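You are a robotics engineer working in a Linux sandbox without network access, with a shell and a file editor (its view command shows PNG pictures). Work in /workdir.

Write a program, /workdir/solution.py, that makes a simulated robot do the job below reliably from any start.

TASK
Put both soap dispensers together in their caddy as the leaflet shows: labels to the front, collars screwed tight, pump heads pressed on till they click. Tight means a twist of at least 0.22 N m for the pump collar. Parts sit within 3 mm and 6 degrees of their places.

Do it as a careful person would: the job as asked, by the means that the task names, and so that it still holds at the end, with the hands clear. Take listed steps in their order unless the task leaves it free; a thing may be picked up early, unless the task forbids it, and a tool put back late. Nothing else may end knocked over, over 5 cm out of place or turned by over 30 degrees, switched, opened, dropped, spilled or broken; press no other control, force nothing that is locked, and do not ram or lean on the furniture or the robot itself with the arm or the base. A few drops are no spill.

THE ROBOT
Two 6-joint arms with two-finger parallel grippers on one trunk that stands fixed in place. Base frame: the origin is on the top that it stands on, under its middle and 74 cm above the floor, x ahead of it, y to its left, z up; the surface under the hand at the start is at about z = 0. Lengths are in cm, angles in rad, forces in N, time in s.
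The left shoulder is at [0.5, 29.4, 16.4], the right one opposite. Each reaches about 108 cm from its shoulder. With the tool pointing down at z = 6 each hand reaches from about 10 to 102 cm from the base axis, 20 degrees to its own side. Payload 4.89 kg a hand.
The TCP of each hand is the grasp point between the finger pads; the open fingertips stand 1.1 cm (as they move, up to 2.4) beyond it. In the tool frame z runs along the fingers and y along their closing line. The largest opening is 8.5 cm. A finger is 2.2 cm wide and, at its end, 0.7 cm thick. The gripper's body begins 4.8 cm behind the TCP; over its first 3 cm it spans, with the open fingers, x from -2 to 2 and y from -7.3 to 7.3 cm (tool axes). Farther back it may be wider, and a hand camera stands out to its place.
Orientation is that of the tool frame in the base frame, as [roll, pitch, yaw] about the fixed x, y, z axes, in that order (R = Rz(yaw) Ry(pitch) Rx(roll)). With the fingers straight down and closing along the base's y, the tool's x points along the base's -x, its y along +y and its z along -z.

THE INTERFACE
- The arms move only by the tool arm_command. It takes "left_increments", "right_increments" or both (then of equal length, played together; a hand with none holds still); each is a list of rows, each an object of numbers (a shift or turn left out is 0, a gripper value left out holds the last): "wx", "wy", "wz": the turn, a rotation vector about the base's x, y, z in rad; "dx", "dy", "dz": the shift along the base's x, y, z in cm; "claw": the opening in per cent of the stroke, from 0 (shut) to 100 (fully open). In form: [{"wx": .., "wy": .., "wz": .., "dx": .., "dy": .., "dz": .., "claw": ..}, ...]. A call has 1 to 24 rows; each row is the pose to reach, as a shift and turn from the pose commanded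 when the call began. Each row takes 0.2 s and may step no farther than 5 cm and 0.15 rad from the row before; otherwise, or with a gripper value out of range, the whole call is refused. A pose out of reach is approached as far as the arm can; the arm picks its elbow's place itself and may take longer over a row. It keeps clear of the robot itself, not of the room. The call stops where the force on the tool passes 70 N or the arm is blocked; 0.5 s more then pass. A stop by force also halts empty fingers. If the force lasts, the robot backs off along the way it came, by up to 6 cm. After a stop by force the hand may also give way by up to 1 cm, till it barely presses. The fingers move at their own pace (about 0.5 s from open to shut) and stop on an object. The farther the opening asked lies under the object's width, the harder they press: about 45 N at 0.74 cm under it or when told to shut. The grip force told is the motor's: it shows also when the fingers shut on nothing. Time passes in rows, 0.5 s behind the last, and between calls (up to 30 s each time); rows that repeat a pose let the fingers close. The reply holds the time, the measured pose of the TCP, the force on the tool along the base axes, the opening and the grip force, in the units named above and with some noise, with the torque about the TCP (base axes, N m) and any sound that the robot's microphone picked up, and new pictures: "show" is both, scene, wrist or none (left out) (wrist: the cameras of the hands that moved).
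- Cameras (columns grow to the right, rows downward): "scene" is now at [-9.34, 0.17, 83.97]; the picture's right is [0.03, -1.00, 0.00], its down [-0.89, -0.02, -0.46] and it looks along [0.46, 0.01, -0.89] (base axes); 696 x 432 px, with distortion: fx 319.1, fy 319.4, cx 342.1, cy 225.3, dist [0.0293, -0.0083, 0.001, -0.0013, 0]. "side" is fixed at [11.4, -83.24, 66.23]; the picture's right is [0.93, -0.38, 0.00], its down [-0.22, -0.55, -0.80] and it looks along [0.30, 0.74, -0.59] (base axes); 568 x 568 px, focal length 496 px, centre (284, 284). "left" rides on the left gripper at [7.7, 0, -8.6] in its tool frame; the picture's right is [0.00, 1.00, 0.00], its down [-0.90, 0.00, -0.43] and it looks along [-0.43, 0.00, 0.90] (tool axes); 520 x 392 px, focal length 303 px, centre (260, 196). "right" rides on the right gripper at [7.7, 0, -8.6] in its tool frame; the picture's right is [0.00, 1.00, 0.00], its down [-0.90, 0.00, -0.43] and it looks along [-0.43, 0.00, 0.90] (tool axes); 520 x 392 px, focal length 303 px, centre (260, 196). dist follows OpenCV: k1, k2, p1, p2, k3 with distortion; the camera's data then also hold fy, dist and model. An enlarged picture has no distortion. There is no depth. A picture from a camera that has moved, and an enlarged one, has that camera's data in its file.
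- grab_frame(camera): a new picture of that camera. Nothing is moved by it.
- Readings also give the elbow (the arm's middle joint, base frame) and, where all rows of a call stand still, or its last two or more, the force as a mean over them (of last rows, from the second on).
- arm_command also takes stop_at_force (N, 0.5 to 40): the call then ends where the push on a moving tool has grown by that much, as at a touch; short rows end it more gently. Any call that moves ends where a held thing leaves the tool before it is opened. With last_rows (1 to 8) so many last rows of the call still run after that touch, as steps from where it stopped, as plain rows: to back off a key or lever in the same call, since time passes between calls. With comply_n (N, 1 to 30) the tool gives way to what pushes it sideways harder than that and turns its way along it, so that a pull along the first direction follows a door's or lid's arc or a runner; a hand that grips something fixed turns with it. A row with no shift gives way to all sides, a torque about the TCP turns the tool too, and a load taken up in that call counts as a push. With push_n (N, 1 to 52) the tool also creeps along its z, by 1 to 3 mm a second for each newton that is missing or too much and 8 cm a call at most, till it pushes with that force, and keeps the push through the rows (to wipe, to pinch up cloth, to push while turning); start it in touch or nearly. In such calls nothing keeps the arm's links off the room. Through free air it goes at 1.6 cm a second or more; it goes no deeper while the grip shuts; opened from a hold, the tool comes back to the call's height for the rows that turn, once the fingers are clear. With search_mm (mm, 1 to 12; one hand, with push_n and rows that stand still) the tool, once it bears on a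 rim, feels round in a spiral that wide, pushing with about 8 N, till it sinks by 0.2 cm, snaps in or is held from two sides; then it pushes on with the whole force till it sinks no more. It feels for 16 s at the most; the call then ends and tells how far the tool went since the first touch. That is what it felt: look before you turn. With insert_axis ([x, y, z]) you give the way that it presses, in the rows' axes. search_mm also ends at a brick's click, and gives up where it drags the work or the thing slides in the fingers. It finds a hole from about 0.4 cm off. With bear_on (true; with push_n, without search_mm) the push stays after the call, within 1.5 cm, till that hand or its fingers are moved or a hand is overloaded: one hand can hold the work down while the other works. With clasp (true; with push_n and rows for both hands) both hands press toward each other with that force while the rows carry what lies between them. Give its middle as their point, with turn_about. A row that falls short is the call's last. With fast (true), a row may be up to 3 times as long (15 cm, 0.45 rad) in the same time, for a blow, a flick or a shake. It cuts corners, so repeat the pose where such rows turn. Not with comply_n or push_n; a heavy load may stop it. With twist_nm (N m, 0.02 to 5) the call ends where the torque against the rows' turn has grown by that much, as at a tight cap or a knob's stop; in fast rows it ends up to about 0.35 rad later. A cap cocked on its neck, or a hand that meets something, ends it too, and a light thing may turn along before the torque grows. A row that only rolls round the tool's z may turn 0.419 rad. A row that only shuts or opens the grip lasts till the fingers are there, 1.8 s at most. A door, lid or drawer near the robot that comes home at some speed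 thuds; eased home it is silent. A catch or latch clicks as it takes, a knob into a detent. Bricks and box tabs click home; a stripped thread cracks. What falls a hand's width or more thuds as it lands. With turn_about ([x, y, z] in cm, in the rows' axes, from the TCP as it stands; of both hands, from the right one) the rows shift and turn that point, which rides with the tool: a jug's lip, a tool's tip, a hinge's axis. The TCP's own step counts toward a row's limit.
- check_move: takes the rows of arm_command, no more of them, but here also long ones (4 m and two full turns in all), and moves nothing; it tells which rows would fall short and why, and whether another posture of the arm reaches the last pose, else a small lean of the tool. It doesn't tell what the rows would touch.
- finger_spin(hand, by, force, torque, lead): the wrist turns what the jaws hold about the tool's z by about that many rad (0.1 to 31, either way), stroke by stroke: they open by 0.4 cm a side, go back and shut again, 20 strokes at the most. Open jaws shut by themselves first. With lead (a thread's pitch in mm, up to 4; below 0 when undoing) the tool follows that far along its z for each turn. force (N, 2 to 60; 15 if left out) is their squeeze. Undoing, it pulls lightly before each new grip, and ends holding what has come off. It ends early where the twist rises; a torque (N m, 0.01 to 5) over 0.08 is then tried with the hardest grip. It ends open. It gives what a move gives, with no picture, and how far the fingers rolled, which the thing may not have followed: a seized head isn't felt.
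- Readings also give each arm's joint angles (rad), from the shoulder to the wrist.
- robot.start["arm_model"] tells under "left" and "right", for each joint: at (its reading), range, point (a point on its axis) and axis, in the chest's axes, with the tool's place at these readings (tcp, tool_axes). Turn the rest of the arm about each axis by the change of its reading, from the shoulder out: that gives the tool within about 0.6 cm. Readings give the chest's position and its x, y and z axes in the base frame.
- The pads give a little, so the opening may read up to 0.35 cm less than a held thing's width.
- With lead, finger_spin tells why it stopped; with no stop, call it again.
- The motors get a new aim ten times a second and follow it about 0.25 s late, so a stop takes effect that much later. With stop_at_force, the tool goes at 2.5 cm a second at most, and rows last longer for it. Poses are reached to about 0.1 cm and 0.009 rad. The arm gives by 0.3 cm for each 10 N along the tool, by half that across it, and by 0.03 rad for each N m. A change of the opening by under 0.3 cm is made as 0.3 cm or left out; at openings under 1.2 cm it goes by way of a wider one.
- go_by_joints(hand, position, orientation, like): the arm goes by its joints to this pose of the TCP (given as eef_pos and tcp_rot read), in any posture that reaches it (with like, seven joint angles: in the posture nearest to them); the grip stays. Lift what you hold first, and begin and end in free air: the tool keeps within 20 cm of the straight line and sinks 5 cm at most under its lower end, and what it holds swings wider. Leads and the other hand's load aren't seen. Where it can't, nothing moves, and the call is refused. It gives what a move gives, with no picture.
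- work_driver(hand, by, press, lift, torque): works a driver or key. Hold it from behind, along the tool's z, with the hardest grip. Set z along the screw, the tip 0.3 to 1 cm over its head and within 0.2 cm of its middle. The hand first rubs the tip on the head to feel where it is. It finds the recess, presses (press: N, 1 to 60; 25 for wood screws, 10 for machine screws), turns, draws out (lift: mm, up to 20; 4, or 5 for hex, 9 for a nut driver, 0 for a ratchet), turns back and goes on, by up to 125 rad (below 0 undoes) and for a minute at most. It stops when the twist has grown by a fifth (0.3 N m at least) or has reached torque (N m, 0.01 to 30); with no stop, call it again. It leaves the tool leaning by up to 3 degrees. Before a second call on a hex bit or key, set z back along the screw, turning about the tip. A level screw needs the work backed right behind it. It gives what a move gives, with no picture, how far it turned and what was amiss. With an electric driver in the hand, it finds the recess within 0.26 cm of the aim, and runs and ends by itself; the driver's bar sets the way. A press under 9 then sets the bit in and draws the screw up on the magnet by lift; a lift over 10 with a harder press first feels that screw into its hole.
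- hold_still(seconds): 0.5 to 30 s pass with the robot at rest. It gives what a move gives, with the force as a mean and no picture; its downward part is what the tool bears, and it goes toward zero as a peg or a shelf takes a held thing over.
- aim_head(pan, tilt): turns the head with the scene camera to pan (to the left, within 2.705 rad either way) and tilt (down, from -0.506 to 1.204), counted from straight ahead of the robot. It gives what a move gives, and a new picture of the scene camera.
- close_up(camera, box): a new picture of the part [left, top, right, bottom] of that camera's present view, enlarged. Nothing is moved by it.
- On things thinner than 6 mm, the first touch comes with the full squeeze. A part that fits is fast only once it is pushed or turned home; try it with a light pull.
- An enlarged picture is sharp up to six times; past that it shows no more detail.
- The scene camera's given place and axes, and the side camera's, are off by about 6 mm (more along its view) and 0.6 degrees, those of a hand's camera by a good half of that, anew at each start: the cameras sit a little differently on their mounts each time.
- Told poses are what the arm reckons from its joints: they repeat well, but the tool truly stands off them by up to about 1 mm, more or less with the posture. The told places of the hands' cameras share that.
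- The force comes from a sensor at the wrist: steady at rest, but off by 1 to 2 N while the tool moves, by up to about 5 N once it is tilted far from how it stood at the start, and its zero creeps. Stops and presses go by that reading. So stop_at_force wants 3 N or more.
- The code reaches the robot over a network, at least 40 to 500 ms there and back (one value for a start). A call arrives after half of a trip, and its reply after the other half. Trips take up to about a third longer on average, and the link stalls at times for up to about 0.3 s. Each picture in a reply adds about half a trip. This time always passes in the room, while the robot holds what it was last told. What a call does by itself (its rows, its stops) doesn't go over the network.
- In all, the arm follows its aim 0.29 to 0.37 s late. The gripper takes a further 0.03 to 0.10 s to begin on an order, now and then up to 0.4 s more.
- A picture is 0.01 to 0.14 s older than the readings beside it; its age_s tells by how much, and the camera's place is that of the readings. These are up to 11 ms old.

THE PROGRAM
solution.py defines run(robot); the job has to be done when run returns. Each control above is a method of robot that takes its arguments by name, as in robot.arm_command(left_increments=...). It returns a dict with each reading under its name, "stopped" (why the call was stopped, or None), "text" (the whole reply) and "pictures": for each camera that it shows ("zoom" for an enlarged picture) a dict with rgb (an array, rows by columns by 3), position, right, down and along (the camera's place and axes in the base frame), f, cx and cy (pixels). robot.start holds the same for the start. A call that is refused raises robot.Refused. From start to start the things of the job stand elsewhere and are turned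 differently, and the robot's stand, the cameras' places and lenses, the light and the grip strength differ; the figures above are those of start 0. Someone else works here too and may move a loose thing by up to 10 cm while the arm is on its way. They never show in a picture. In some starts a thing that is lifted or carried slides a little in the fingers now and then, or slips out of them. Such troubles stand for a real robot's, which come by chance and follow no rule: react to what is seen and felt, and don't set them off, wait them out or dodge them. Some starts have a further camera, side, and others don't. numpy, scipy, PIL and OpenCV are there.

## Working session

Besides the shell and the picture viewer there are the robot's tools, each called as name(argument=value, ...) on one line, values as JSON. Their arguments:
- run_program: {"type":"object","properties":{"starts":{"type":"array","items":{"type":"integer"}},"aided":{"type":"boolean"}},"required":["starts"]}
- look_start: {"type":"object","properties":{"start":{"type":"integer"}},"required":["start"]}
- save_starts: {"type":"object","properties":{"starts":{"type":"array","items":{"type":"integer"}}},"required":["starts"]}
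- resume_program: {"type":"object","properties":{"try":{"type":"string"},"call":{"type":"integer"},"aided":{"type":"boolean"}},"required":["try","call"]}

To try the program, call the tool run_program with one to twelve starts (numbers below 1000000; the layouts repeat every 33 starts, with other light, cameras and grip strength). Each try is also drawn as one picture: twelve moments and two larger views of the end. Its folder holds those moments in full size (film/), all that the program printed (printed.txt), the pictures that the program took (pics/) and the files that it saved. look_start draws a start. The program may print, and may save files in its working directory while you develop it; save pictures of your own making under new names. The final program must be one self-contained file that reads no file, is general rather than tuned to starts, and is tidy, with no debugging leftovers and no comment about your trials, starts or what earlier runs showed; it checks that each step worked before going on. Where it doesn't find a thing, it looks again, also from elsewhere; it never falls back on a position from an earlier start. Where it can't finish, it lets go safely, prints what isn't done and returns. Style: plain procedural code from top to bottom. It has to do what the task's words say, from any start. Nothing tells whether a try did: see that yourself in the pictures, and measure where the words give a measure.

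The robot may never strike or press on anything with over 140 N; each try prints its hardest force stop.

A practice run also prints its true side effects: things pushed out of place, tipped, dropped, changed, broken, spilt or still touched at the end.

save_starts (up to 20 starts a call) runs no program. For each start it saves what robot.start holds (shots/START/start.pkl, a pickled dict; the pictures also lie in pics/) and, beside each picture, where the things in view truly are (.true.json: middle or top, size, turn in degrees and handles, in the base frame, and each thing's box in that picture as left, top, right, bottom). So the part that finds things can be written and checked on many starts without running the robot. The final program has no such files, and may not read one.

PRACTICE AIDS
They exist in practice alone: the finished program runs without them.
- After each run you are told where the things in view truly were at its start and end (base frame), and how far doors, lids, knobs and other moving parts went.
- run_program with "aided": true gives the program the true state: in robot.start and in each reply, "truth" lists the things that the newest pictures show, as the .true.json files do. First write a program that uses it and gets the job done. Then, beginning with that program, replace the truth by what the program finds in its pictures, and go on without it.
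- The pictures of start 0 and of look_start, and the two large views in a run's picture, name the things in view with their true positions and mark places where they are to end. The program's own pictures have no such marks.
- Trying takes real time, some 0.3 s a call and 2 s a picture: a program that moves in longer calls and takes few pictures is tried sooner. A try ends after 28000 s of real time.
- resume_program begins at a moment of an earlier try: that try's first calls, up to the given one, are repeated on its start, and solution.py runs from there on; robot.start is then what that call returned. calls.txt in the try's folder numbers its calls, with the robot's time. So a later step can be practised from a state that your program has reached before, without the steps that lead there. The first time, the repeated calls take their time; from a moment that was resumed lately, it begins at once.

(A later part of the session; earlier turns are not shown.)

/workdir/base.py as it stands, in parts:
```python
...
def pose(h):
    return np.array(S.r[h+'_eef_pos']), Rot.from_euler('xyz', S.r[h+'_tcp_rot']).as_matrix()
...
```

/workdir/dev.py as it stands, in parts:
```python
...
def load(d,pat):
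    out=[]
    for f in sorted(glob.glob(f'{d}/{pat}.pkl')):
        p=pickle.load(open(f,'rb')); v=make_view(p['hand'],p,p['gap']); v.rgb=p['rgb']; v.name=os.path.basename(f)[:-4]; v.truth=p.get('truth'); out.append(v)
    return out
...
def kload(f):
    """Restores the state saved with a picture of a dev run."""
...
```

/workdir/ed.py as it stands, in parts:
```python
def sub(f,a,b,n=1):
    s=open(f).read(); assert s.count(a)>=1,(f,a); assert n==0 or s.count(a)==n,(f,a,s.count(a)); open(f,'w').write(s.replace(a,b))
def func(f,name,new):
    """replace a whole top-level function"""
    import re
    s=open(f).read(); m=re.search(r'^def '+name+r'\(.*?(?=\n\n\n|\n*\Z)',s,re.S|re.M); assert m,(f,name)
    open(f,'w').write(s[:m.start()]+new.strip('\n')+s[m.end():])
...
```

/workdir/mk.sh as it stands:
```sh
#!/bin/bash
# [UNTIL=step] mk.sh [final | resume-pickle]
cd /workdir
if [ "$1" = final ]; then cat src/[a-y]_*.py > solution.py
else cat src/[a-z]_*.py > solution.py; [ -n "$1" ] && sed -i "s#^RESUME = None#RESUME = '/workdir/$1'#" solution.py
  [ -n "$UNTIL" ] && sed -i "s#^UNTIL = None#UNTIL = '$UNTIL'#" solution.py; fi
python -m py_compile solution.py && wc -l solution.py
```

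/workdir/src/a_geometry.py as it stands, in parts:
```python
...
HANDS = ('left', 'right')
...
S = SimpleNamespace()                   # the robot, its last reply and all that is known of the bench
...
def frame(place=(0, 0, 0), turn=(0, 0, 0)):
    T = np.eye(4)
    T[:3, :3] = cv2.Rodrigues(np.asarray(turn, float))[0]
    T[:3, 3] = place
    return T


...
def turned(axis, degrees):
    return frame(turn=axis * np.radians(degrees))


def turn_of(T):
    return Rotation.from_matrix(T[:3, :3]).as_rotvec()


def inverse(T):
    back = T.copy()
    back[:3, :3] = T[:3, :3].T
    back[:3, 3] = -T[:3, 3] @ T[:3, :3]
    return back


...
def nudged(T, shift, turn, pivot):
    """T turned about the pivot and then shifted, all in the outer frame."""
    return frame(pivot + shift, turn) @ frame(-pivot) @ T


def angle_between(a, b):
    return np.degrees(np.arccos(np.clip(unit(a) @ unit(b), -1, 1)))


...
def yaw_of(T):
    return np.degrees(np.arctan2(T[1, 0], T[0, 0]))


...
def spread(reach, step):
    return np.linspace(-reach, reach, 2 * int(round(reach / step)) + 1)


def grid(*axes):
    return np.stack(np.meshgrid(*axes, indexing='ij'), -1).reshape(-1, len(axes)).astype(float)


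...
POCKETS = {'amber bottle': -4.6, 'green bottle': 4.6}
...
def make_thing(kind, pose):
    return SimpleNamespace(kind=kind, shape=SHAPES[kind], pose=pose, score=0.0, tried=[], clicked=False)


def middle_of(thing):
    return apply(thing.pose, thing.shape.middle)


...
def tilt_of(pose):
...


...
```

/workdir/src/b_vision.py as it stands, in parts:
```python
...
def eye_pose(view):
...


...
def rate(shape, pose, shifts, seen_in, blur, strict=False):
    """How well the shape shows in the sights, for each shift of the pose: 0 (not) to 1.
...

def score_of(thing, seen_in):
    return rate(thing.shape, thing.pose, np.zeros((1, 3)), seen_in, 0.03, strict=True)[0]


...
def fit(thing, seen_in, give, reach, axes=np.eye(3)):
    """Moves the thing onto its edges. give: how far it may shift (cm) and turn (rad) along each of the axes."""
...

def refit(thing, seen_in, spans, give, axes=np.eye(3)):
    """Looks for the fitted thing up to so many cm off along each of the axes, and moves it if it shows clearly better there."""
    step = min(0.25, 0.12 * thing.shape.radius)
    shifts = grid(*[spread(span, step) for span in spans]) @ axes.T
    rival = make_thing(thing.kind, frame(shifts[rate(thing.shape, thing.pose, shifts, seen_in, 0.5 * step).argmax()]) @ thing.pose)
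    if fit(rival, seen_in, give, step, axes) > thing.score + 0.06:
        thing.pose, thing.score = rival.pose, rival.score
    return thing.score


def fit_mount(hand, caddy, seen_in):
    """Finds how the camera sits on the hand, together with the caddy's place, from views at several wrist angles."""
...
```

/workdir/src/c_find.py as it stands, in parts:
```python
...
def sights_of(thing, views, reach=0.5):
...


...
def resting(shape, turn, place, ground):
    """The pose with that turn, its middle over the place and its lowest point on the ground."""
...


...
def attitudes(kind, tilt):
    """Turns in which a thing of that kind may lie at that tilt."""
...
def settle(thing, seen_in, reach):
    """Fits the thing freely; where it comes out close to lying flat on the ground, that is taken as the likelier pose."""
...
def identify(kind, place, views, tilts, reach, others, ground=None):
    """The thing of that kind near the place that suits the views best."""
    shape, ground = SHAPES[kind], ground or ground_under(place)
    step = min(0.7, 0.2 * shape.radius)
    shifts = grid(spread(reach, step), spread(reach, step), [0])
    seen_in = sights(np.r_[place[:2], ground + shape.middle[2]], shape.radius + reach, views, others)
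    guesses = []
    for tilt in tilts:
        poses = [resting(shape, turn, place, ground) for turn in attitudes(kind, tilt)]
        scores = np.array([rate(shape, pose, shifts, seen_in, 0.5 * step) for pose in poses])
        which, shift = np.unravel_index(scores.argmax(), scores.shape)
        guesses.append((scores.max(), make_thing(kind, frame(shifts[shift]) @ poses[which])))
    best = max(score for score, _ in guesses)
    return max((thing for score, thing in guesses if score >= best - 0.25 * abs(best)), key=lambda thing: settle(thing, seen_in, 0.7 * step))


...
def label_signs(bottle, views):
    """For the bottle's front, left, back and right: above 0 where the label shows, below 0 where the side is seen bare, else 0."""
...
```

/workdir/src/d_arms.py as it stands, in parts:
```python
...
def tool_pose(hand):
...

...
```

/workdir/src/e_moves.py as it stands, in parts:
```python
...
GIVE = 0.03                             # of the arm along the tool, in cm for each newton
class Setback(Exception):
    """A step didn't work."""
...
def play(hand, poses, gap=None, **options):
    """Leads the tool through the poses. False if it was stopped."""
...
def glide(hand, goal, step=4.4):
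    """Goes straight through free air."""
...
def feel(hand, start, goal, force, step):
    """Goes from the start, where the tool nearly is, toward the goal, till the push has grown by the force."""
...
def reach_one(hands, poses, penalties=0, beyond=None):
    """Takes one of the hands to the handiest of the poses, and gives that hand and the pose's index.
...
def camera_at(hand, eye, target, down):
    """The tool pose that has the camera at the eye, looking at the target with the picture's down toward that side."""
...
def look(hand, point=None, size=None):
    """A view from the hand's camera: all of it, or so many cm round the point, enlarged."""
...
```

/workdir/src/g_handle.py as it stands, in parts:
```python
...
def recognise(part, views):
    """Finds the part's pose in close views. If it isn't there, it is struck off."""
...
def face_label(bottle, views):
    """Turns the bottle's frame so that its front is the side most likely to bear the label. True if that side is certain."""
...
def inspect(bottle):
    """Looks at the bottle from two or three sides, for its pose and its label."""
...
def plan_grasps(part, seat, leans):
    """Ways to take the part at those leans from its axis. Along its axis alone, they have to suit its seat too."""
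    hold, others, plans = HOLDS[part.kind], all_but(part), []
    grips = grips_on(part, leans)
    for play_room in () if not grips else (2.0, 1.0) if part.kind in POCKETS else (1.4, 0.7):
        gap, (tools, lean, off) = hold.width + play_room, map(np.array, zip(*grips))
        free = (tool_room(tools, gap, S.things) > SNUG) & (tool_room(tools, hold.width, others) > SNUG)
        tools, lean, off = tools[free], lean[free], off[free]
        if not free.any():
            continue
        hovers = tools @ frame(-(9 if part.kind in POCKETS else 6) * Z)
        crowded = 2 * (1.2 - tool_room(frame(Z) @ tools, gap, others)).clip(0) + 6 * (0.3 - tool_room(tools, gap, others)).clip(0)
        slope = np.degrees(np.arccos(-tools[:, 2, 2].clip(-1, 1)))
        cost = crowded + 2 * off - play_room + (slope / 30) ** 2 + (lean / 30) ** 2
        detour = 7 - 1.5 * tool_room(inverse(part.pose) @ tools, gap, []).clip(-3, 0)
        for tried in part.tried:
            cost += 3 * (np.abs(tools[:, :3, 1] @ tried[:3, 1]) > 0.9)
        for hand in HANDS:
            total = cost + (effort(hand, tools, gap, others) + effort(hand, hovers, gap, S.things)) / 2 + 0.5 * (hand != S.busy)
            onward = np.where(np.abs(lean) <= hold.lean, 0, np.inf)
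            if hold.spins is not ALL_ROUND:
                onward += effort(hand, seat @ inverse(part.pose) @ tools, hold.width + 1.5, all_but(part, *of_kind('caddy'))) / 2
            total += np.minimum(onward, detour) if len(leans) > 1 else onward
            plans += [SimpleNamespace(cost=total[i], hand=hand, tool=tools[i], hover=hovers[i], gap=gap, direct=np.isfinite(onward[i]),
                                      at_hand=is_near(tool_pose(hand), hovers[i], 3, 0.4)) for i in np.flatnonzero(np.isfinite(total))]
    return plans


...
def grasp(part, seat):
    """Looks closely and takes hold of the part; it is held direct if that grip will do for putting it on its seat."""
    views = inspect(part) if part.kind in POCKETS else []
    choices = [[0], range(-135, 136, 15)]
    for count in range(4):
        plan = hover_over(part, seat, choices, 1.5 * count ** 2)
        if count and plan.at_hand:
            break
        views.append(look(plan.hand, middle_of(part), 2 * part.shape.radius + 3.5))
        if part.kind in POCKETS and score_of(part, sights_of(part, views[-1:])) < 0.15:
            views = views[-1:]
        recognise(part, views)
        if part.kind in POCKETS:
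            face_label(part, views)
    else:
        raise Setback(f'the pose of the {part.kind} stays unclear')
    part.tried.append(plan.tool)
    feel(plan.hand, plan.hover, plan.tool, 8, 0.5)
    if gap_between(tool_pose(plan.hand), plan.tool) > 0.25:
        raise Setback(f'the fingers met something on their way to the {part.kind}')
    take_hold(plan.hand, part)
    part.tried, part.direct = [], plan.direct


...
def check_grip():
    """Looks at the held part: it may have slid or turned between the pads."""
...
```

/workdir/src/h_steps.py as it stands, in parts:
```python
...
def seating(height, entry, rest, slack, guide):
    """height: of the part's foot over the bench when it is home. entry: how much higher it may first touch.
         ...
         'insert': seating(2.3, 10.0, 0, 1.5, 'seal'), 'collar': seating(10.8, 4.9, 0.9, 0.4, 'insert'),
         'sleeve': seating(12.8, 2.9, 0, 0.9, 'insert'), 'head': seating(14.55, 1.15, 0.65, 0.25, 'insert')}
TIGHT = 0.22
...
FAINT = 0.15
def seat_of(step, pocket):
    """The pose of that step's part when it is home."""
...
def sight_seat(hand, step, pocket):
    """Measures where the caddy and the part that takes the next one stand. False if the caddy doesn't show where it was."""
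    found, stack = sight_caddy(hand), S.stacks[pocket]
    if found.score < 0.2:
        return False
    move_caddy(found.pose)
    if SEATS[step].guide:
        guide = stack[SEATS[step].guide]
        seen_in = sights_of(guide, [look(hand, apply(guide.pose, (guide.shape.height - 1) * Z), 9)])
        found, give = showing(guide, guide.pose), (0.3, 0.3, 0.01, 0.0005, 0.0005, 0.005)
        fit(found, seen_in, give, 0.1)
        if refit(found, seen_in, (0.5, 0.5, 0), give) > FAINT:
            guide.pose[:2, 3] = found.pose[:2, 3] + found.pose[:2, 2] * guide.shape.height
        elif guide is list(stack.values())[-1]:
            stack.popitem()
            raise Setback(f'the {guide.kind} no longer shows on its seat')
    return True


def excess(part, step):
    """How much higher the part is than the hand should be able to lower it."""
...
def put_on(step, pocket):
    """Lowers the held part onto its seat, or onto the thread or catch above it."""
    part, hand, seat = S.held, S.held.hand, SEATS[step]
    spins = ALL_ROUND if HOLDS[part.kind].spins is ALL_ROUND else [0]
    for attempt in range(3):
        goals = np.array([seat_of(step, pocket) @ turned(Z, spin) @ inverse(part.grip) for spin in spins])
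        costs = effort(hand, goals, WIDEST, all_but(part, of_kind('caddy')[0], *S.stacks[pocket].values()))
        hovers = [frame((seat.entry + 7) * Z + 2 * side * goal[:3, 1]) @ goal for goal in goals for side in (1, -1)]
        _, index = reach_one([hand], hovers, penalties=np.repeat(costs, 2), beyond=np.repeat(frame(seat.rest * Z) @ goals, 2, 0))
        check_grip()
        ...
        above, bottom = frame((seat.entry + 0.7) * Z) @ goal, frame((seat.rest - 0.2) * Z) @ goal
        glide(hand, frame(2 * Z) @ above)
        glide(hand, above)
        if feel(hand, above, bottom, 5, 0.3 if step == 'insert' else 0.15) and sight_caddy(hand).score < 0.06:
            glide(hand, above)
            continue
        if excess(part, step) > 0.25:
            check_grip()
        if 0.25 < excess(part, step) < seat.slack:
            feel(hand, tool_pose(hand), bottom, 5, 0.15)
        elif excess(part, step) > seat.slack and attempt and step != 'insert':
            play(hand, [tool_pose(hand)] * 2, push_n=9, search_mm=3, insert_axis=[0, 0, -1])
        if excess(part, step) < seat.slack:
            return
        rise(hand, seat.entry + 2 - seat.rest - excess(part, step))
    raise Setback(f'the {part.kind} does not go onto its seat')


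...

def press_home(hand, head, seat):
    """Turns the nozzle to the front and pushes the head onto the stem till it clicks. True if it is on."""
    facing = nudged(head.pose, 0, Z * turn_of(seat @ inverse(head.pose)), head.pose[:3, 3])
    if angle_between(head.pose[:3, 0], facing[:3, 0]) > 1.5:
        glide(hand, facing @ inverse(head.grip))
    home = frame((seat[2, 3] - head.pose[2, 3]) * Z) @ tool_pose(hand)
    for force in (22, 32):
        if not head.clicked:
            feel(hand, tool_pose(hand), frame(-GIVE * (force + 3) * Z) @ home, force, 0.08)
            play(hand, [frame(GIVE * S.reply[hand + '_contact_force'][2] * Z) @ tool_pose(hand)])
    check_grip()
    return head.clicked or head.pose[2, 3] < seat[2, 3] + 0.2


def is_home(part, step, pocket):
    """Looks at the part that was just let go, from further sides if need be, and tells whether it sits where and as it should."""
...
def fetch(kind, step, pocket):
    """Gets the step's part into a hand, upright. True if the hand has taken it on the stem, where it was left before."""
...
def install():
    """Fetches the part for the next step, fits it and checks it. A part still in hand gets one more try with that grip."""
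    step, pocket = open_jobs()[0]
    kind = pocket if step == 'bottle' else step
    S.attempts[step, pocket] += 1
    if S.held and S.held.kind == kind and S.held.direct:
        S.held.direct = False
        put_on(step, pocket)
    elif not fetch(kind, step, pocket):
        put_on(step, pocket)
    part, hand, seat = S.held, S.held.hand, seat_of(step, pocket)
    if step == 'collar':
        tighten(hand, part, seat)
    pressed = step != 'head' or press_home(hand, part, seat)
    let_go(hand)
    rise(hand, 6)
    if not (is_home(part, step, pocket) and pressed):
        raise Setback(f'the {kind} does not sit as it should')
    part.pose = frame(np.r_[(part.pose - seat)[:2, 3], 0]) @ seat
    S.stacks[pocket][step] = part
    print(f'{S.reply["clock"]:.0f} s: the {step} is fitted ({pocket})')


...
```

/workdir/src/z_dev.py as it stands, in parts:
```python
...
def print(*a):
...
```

```bash
cd /workdir && cat ed.py && cat > /tmp/p1.py <<'EOF'
import sys; sys.path.insert(0,'/workdir')
from ed import *
func(B,'refit','''def refit(thing, seen_in, spans, give, axes=np.eye(3)):
    """Looks for the fitted thing up to so many cm off along each of the axes, and for a head's nozzle to either side.
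    Moves the thing if it shows clearly better there."""
    step = min(0.25, 0.12 * thing.shape.radius)
    poses = [thing.pose @ turned(Z, spin) for spin in (spread(24, 3) if thing.kind == 'head' else [0])]
    shifts = grid(*[spread(span, step) for span in spans]) @ axes.T
    rival = make_thing(thing.kind, likeliest(thing.shape, poses, shifts, seen_in, 0.5 * step)[1])
    if fit(rival, seen_in, give, step, axes) > thing.score + 0.06:
        thing.pose, thing.score = rival.pose, rival.score
    return thing.score
''')
sub(B,'''def score_of(thing, seen_in):''','''def likeliest(shape, poses, shifts, seen_in, blur):
    """The best rating among all the poses with all the shifts, and the pose that has it."""
    scores = np.array([rate(shape, pose, shifts, seen_in, blur) for pose in poses])
    which, shift = np.unravel_index(scores.argmax(), scores.shape)
    return scores.max(), frame(shifts[shift]) @ poses[which]


def score_of(thing, seen_in):''')
sub(C,'''    guesses = []
    for tilt in tilts:
        poses = [resting(shape, turn, place, ground) for turn in attitudes(kind, tilt)]
        scores = np.array([rate(shape, pose, shifts, seen_in, 0.5 * step) for pose in poses])
        which, shift = np.unravel_index(scores.argmax(), scores.shape)
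        guesses.append((scores.max(), make_thing(kind, frame(shifts[shift]) @ poses[which])))
    best = max(score for score, _ in guesses)
    return max((thing for score, thing in guesses if score >= best - 0.25 * abs(best)), key=lambda thing: settle(thing, seen_in, 0.7 * step))
''','''    guesses = [likeliest(shape, [resting(shape, turn, place, ground) for turn in attitudes(kind, tilt)], shifts, seen_in, 0.5 * step)
               for tilt in tilts]
    best = max(score for score, _ in guesses)
    things = [make_thing(kind, pose) for score, pose in guesses if score >= best - 0.25 * abs(best)]
    return max(things, key=lambda thing: settle(thing, seen_in, 0.7 * step))
''')
func(G,'inspect','''def inspect(part):
    """Looks at the part from two sides for its pose, and at a bottle from a third if its label is still in doubt."""
    views, is_bottle = [], part.kind in POCKETS
    ways = [turned(Z, heading)[:3, :3] @ turned(Y, slope)[:3, 2] for heading in range(0, 360, 30) for slope in (25, 40)]
    for count in (1, 2, 3):
        middle, radius = middle_of(part), part.shape.radius
        sides = np.flatnonzero(np.abs(label_signs(part, S.views + views)) < 0.8) if is_bottle else []
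        gains = [sum(way @ (part.pose @ turned(Z, 90 * side))[:3, 0] > 0.35 for side in sides)
                 + min([angle_between(way, eye_pose(view)[:3, 3] - middle) for view in views] + [45]) / 10 for way in ways]
        poses = [camera_at('left', middle + (20 + 2 * radius) * way, middle, down) for way in ways for down in (X, Y, -Y, -X)]
        hand, _ = reach_one(HANDS, poses, penalties=-np.repeat(gains, 4))
        views.append(look(hand, middle, 2.5 * radius + 5))
        if count > 1:
            recognise(part, views)
            if not is_bottle or face_label(part, views):
                break
    return views
''')
sub(G,'''    views = inspect(part) if part.kind in POCKETS else []
''','''    views = inspect(part) if part.kind in POCKETS or tilt_of(part.pose) > 1 or part.tried else []
''')
sub(G,'''        if part.kind in POCKETS and score_of(part, sights_of(part, views[-1:])) < 0.15:''','''        if score_of(part, sights_of(part, views[-1:])) < 0.12:''')
sub(G,'''            total = cost + (effort''','''            total = cost + (effort''')
sub(H,"'head': seating(14.55, 1.15, 0.65, 0.25, 'insert')","'head': seating(14.55, 1.15, 0.65, 0.9, 'insert')")
sub(H,'''        if 0.25 < excess(part, step) < seat.slack:
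            feel(hand, tool_pose(hand), bottom, 5, 0.15)
        elif excess(part, step) > seat.slack and attempt and step != 'insert':
            play(hand, [tool_pose(hand)] * 2, push_n=9, search_mm=3, insert_axis=[0, 0, -1])
        if excess(part, step) < seat.slack:
            return
''','''        if excess(part, step) > 0.25 and attempt and step != 'insert':
            play(hand, [tool_pose(hand)] * 2, push_n=9, search_mm=3, insert_axis=[0, 0, -1])
        elif 0.25 < excess(part, step) < seat.slack and step != 'head':
            feel(hand, tool_pose(hand), bottom, 5, 0.15)
        if excess(part, step) < seat.slack and (step != 'head' or press_home(seat_of(step, pocket))):
            return
''')
sub(H,'''"""Lowers the held part onto its seat, or onto the thread or catch above it."""''','''"""Lowers the held part onto its seat: a collar onto the thread, a head till it clicks."""''')
func(H,'press_home','''def press_home(seat):
    """Pushes the held head onto the stem till it clicks, and sets its nozzle to the front. False if it doesn't go on."""
    head, hand = S.held, S.held.hand
    home = frame((seat[2, 3] - head.pose[2, 3]) * Z) @ tool_pose(hand)
    for force in (22, 32):
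        if not head.clicked:
            feel(hand, tool_pose(hand), frame(-GIVE * (force + 3) * Z) @ home, force, 0.08)
            play(hand, [frame(GIVE * S.reply[hand + '_contact_force'][2] * Z) @ tool_pose(hand)])
    check_grip()
    facing = nudged(head.pose, 0, Z * turn_of(seat @ inverse(head.pose)), head.pose[:3, 3])
    if angle_between(head.pose[:3, 0], facing[:3, 0]) > 2:
        glide(hand, facing @ inverse(head.grip))
    return head.clicked or head.pose[2, 3] < seat[2, 3] + 0.2
''')
sub(H,'''    elif not fetch(kind, step, pocket):
        put_on(step, pocket)
''','''    elif not fetch(kind, step, pocket) or (step == 'head' and not press_home(seat_of(step, pocket))):
        put_on(step, pocket)
''')
sub(H,'''    pressed = step != 'head' or press_home(hand, part, seat)
''','')
sub(H,'''    if not (is_home(part, step, pocket) and pressed):''','''    if not is_home(part, step, pocket):''')
sub(H,'''        elif guide is list(stack.values())[-1]:
            stack.popitem()
            raise Setback(f'the {guide.kind} no longer shows on its seat')
''','''        elif found.score < FAINT / 2 or guide is list(stack.values())[-1]:
            if guide is list(stack.values())[-1]:
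                stack.popitem()
            raise Setback(f'the {guide.kind} no longer shows on its seat')
''')
EOF
python /tmp/p1.py && ./mk.sh && cat > /tmp/t1.py <<'EOF'
import sys; sys.path.insert(0,'/workdir')
from dev import *
import dev
for f in sorted(glob.glob('runs/024_start*/k/*.pkl')):
    p=pickle.load(open(f,'rb'))
    if not p['why'].startswith('look<check_grip') and not p['why'].startswith('make_view<look<check_grip') and 'check_grip' not in p['why']: continue
    if not any(k=='head' and h for k,_,_,_,h in p['things']): continue
    v=kload(f); part=S.held; 
    tool, slide = v.fingers.pose, min(2.5, part.shape.radius)
    give = np.array([0.08, 0.05, 0.05, 0.001, 0.004, 0.03])
    seen_in = sights_of(part, [v], slide); t0=time.time()
    def e():
        g=min([x for x in v.truth if x['name']=='pump head'],key=lambda x:np.linalg.norm(middle_of(part)-x['centre']))
        return f"{part.score:.2f} {(middle_of(part)-g['centre']).round(2)} {(yaw_of(part.pose)-g['yaw']+270)%360-180:.0f}"
    fit(part, seen_in, give, 0.1, tool[:3, :3]); a=e()
    refit(part, seen_in, (0, 0, slide), give * (1, 1, 3, 1, 1, 1), tool[:3, :3]); b=e()
    refit(part, seen_in, (slide / 2, 0, slide), (0.5, 0.05, 0.5, 0.002, 0.1, give[5]), tool[:3, :3]); c=e()
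    print(f[5:],a,'|',b if b!=a else '','|',c if c!=b else '',round(time.time()-t0,2))
EOF
OPENBLAS_NUM_THREADS=1 python /tmp/t1.py
```

```text
def sub(f,a,b,n=1):
    s=open(f).read(); assert s.count(a)>=1,(f,a); assert n==0 or s.count(a)==n,(f,a,s.count(a)); open(f,'w').write(s.replace(a,b))
def func(f,name,new):
    """replace a whole top-level function"""
    import re
    s=open(f).read(); m=re.search(r'^def '+name+r'\(.*?(?=\n\n\n|\n*\Z)',s,re.S|re.M); assert m,(f,name)
    open(f,'w').write(s[:m.start()]+new.strip('\n')+s[m.end():])
A,B,C,Dd,Ee,F,G,H,Zz=['/workdir/src/'+x for x in ('a_geometry.py','b_vision.py','c_find.py','d_arms.py','e_moves.py','f_survey.py','g_handle.py','h_steps.py','z_dev.py')]
1785 solution.py
024_start0/k/0358.pkl 0.43 [ 0.04  0.1  -0.03] -0 |  |  0.2
024_start0/k/0367.pkl 0.41 [ 0.1   0.09 -0.2 ] -0 |  |  0.25
024_start0/k/0385.pkl 0.47 [ 0.17  0.01 -0.06] 0 |  |  0.19
024_start0/k/0393.pkl 0.45 [0.18 0.04 0.01] 0 |  |  0.23
024_start1/k/0406.pkl 0.48 [ 0.1   0.07 -0.03] 0 |  |  0.21
024_start1/k/0415.pkl 0.38 [ 0.15  0.07 -0.12] 0 |  |  0.27
024_start1/k/0430.pkl 0.50 [0.1  0.08 0.04] -0 |  |  0.19
024_start1/k/0438.pkl 0.45 [0.1  0.1  0.04] -0 |  |  0.23
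024_start10/k/0335.pkl 0.46 [-0.02 -0.02 -0.05] -0 |  |  0.19
024_start10/k/0343.pkl 0.49 [-0.02 -0.05 -0.07] -1 |  |  0.26
024_start10/k/0358.pkl 0.33 [-0.03 -0.08  0.02] -1 |  |  0.22
024_start10/k/0366.pkl 0.33 [-0.01 -0.05  0.04] -0 |  |  0.25
024_start11/k/0330.pkl 0.43 [ 0.15  0.09 -0.01] 0 |  |  0.22
024_start11/k/0339.pkl 0.14 [ 0.26  0.06 -0.47] 0 | 0.34 [ 0.23  0.06 -0.1 ] 0 |  0.29
024_start11/k/0354.pkl 0.29 [ 0.15  0.11 -0.01] -4 | 0.45 [ 0.13  0.   -0.  ] 1 |  0.19
024_start11/k/0360.pkl 0.45 [-0.07  0.1   0.25] -1 |  |  0.22
024_start11/k/0364.pkl 0.46 [-0.07  0.14  0.17] -1 |  |  0.2
024_start11/k/0371.pkl 0.47 [-0.    0.1   0.25] -1 |  |  0.21
024_start11/k/0388.pkl 0.29 [ 0.29  0.12 -0.06] 1 | 0.40 [ 0.17  0.07 -0.05] 0 |  0.2
024_start11/k/0399.pkl 0.51 [ 0.16  0.09 -0.  ] 0 |  |  0.24
024_start14/k/0349.pkl 0.42 [ 0.02 -0.05  0.02] 1 |  |  0.19
024_start14/k/0358.pkl 0.20 [ 0.21 -0.03 -0.27] 1 | 0.34 [ 0.24  0.05 -0.29] -2 |  0.34
024_start14/k/0374.pkl 0.44 [-0.   -0.02 -0.03] 0 |  |  0.31
024_start14/k/0383.pkl 0.50 [ 0.05 -0.02 -0.2 ] 0 |  |  0.35
024_start24/k/0396.pkl 0.18 [ 0.1  -0.18 -0.05] 10 | 0.40 [ 0.12  0.04 -0.03] -0 |  0.3
024_start24/k/0404.pkl 0.25 [ 0.15 -0.19  0.03] 9 | 0.33 [0.17 0.05 0.04] -1 |  0.33
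024_start24/k/0419.pkl 0.21 [0.15 0.18 0.04] -9 | 0.47 [0.13 0.01 0.08] -1 |  0.19
024_start24/k/0427.pkl 0.21 [0.11 0.15 0.05] -9 | 0.39 [ 0.09 -0.03  0.09] -0 |  0.23
024_start24/k/0445.pkl 0.30 [0.05 0.02 0.04] -0 |  |  0.25
024_start6/k/0377.pkl 0.41 [ 0.01 -0.02  0.03] 0 |  |  0.29
024_start6/k/0383.pkl 0.37 [-0.02 -0.01  0.02] 1 |  |  0.33
024_start6/k/0387.pkl 0.36 [ 0.05 -0.02  0.01] 0 |  |  0.28
024_start6/k/0395.pkl 0.33 [ 0.02 -0.01 -0.09] 1 |  |  0.33
024_start6/k/0410.pkl 0.43 [ 0.07 -0.    0.01] 0 |  |  0.28
024_start6/k/0418.pkl 0.40 [ 0.07 -0.07 -0.06] 1 |  |  0.33
```

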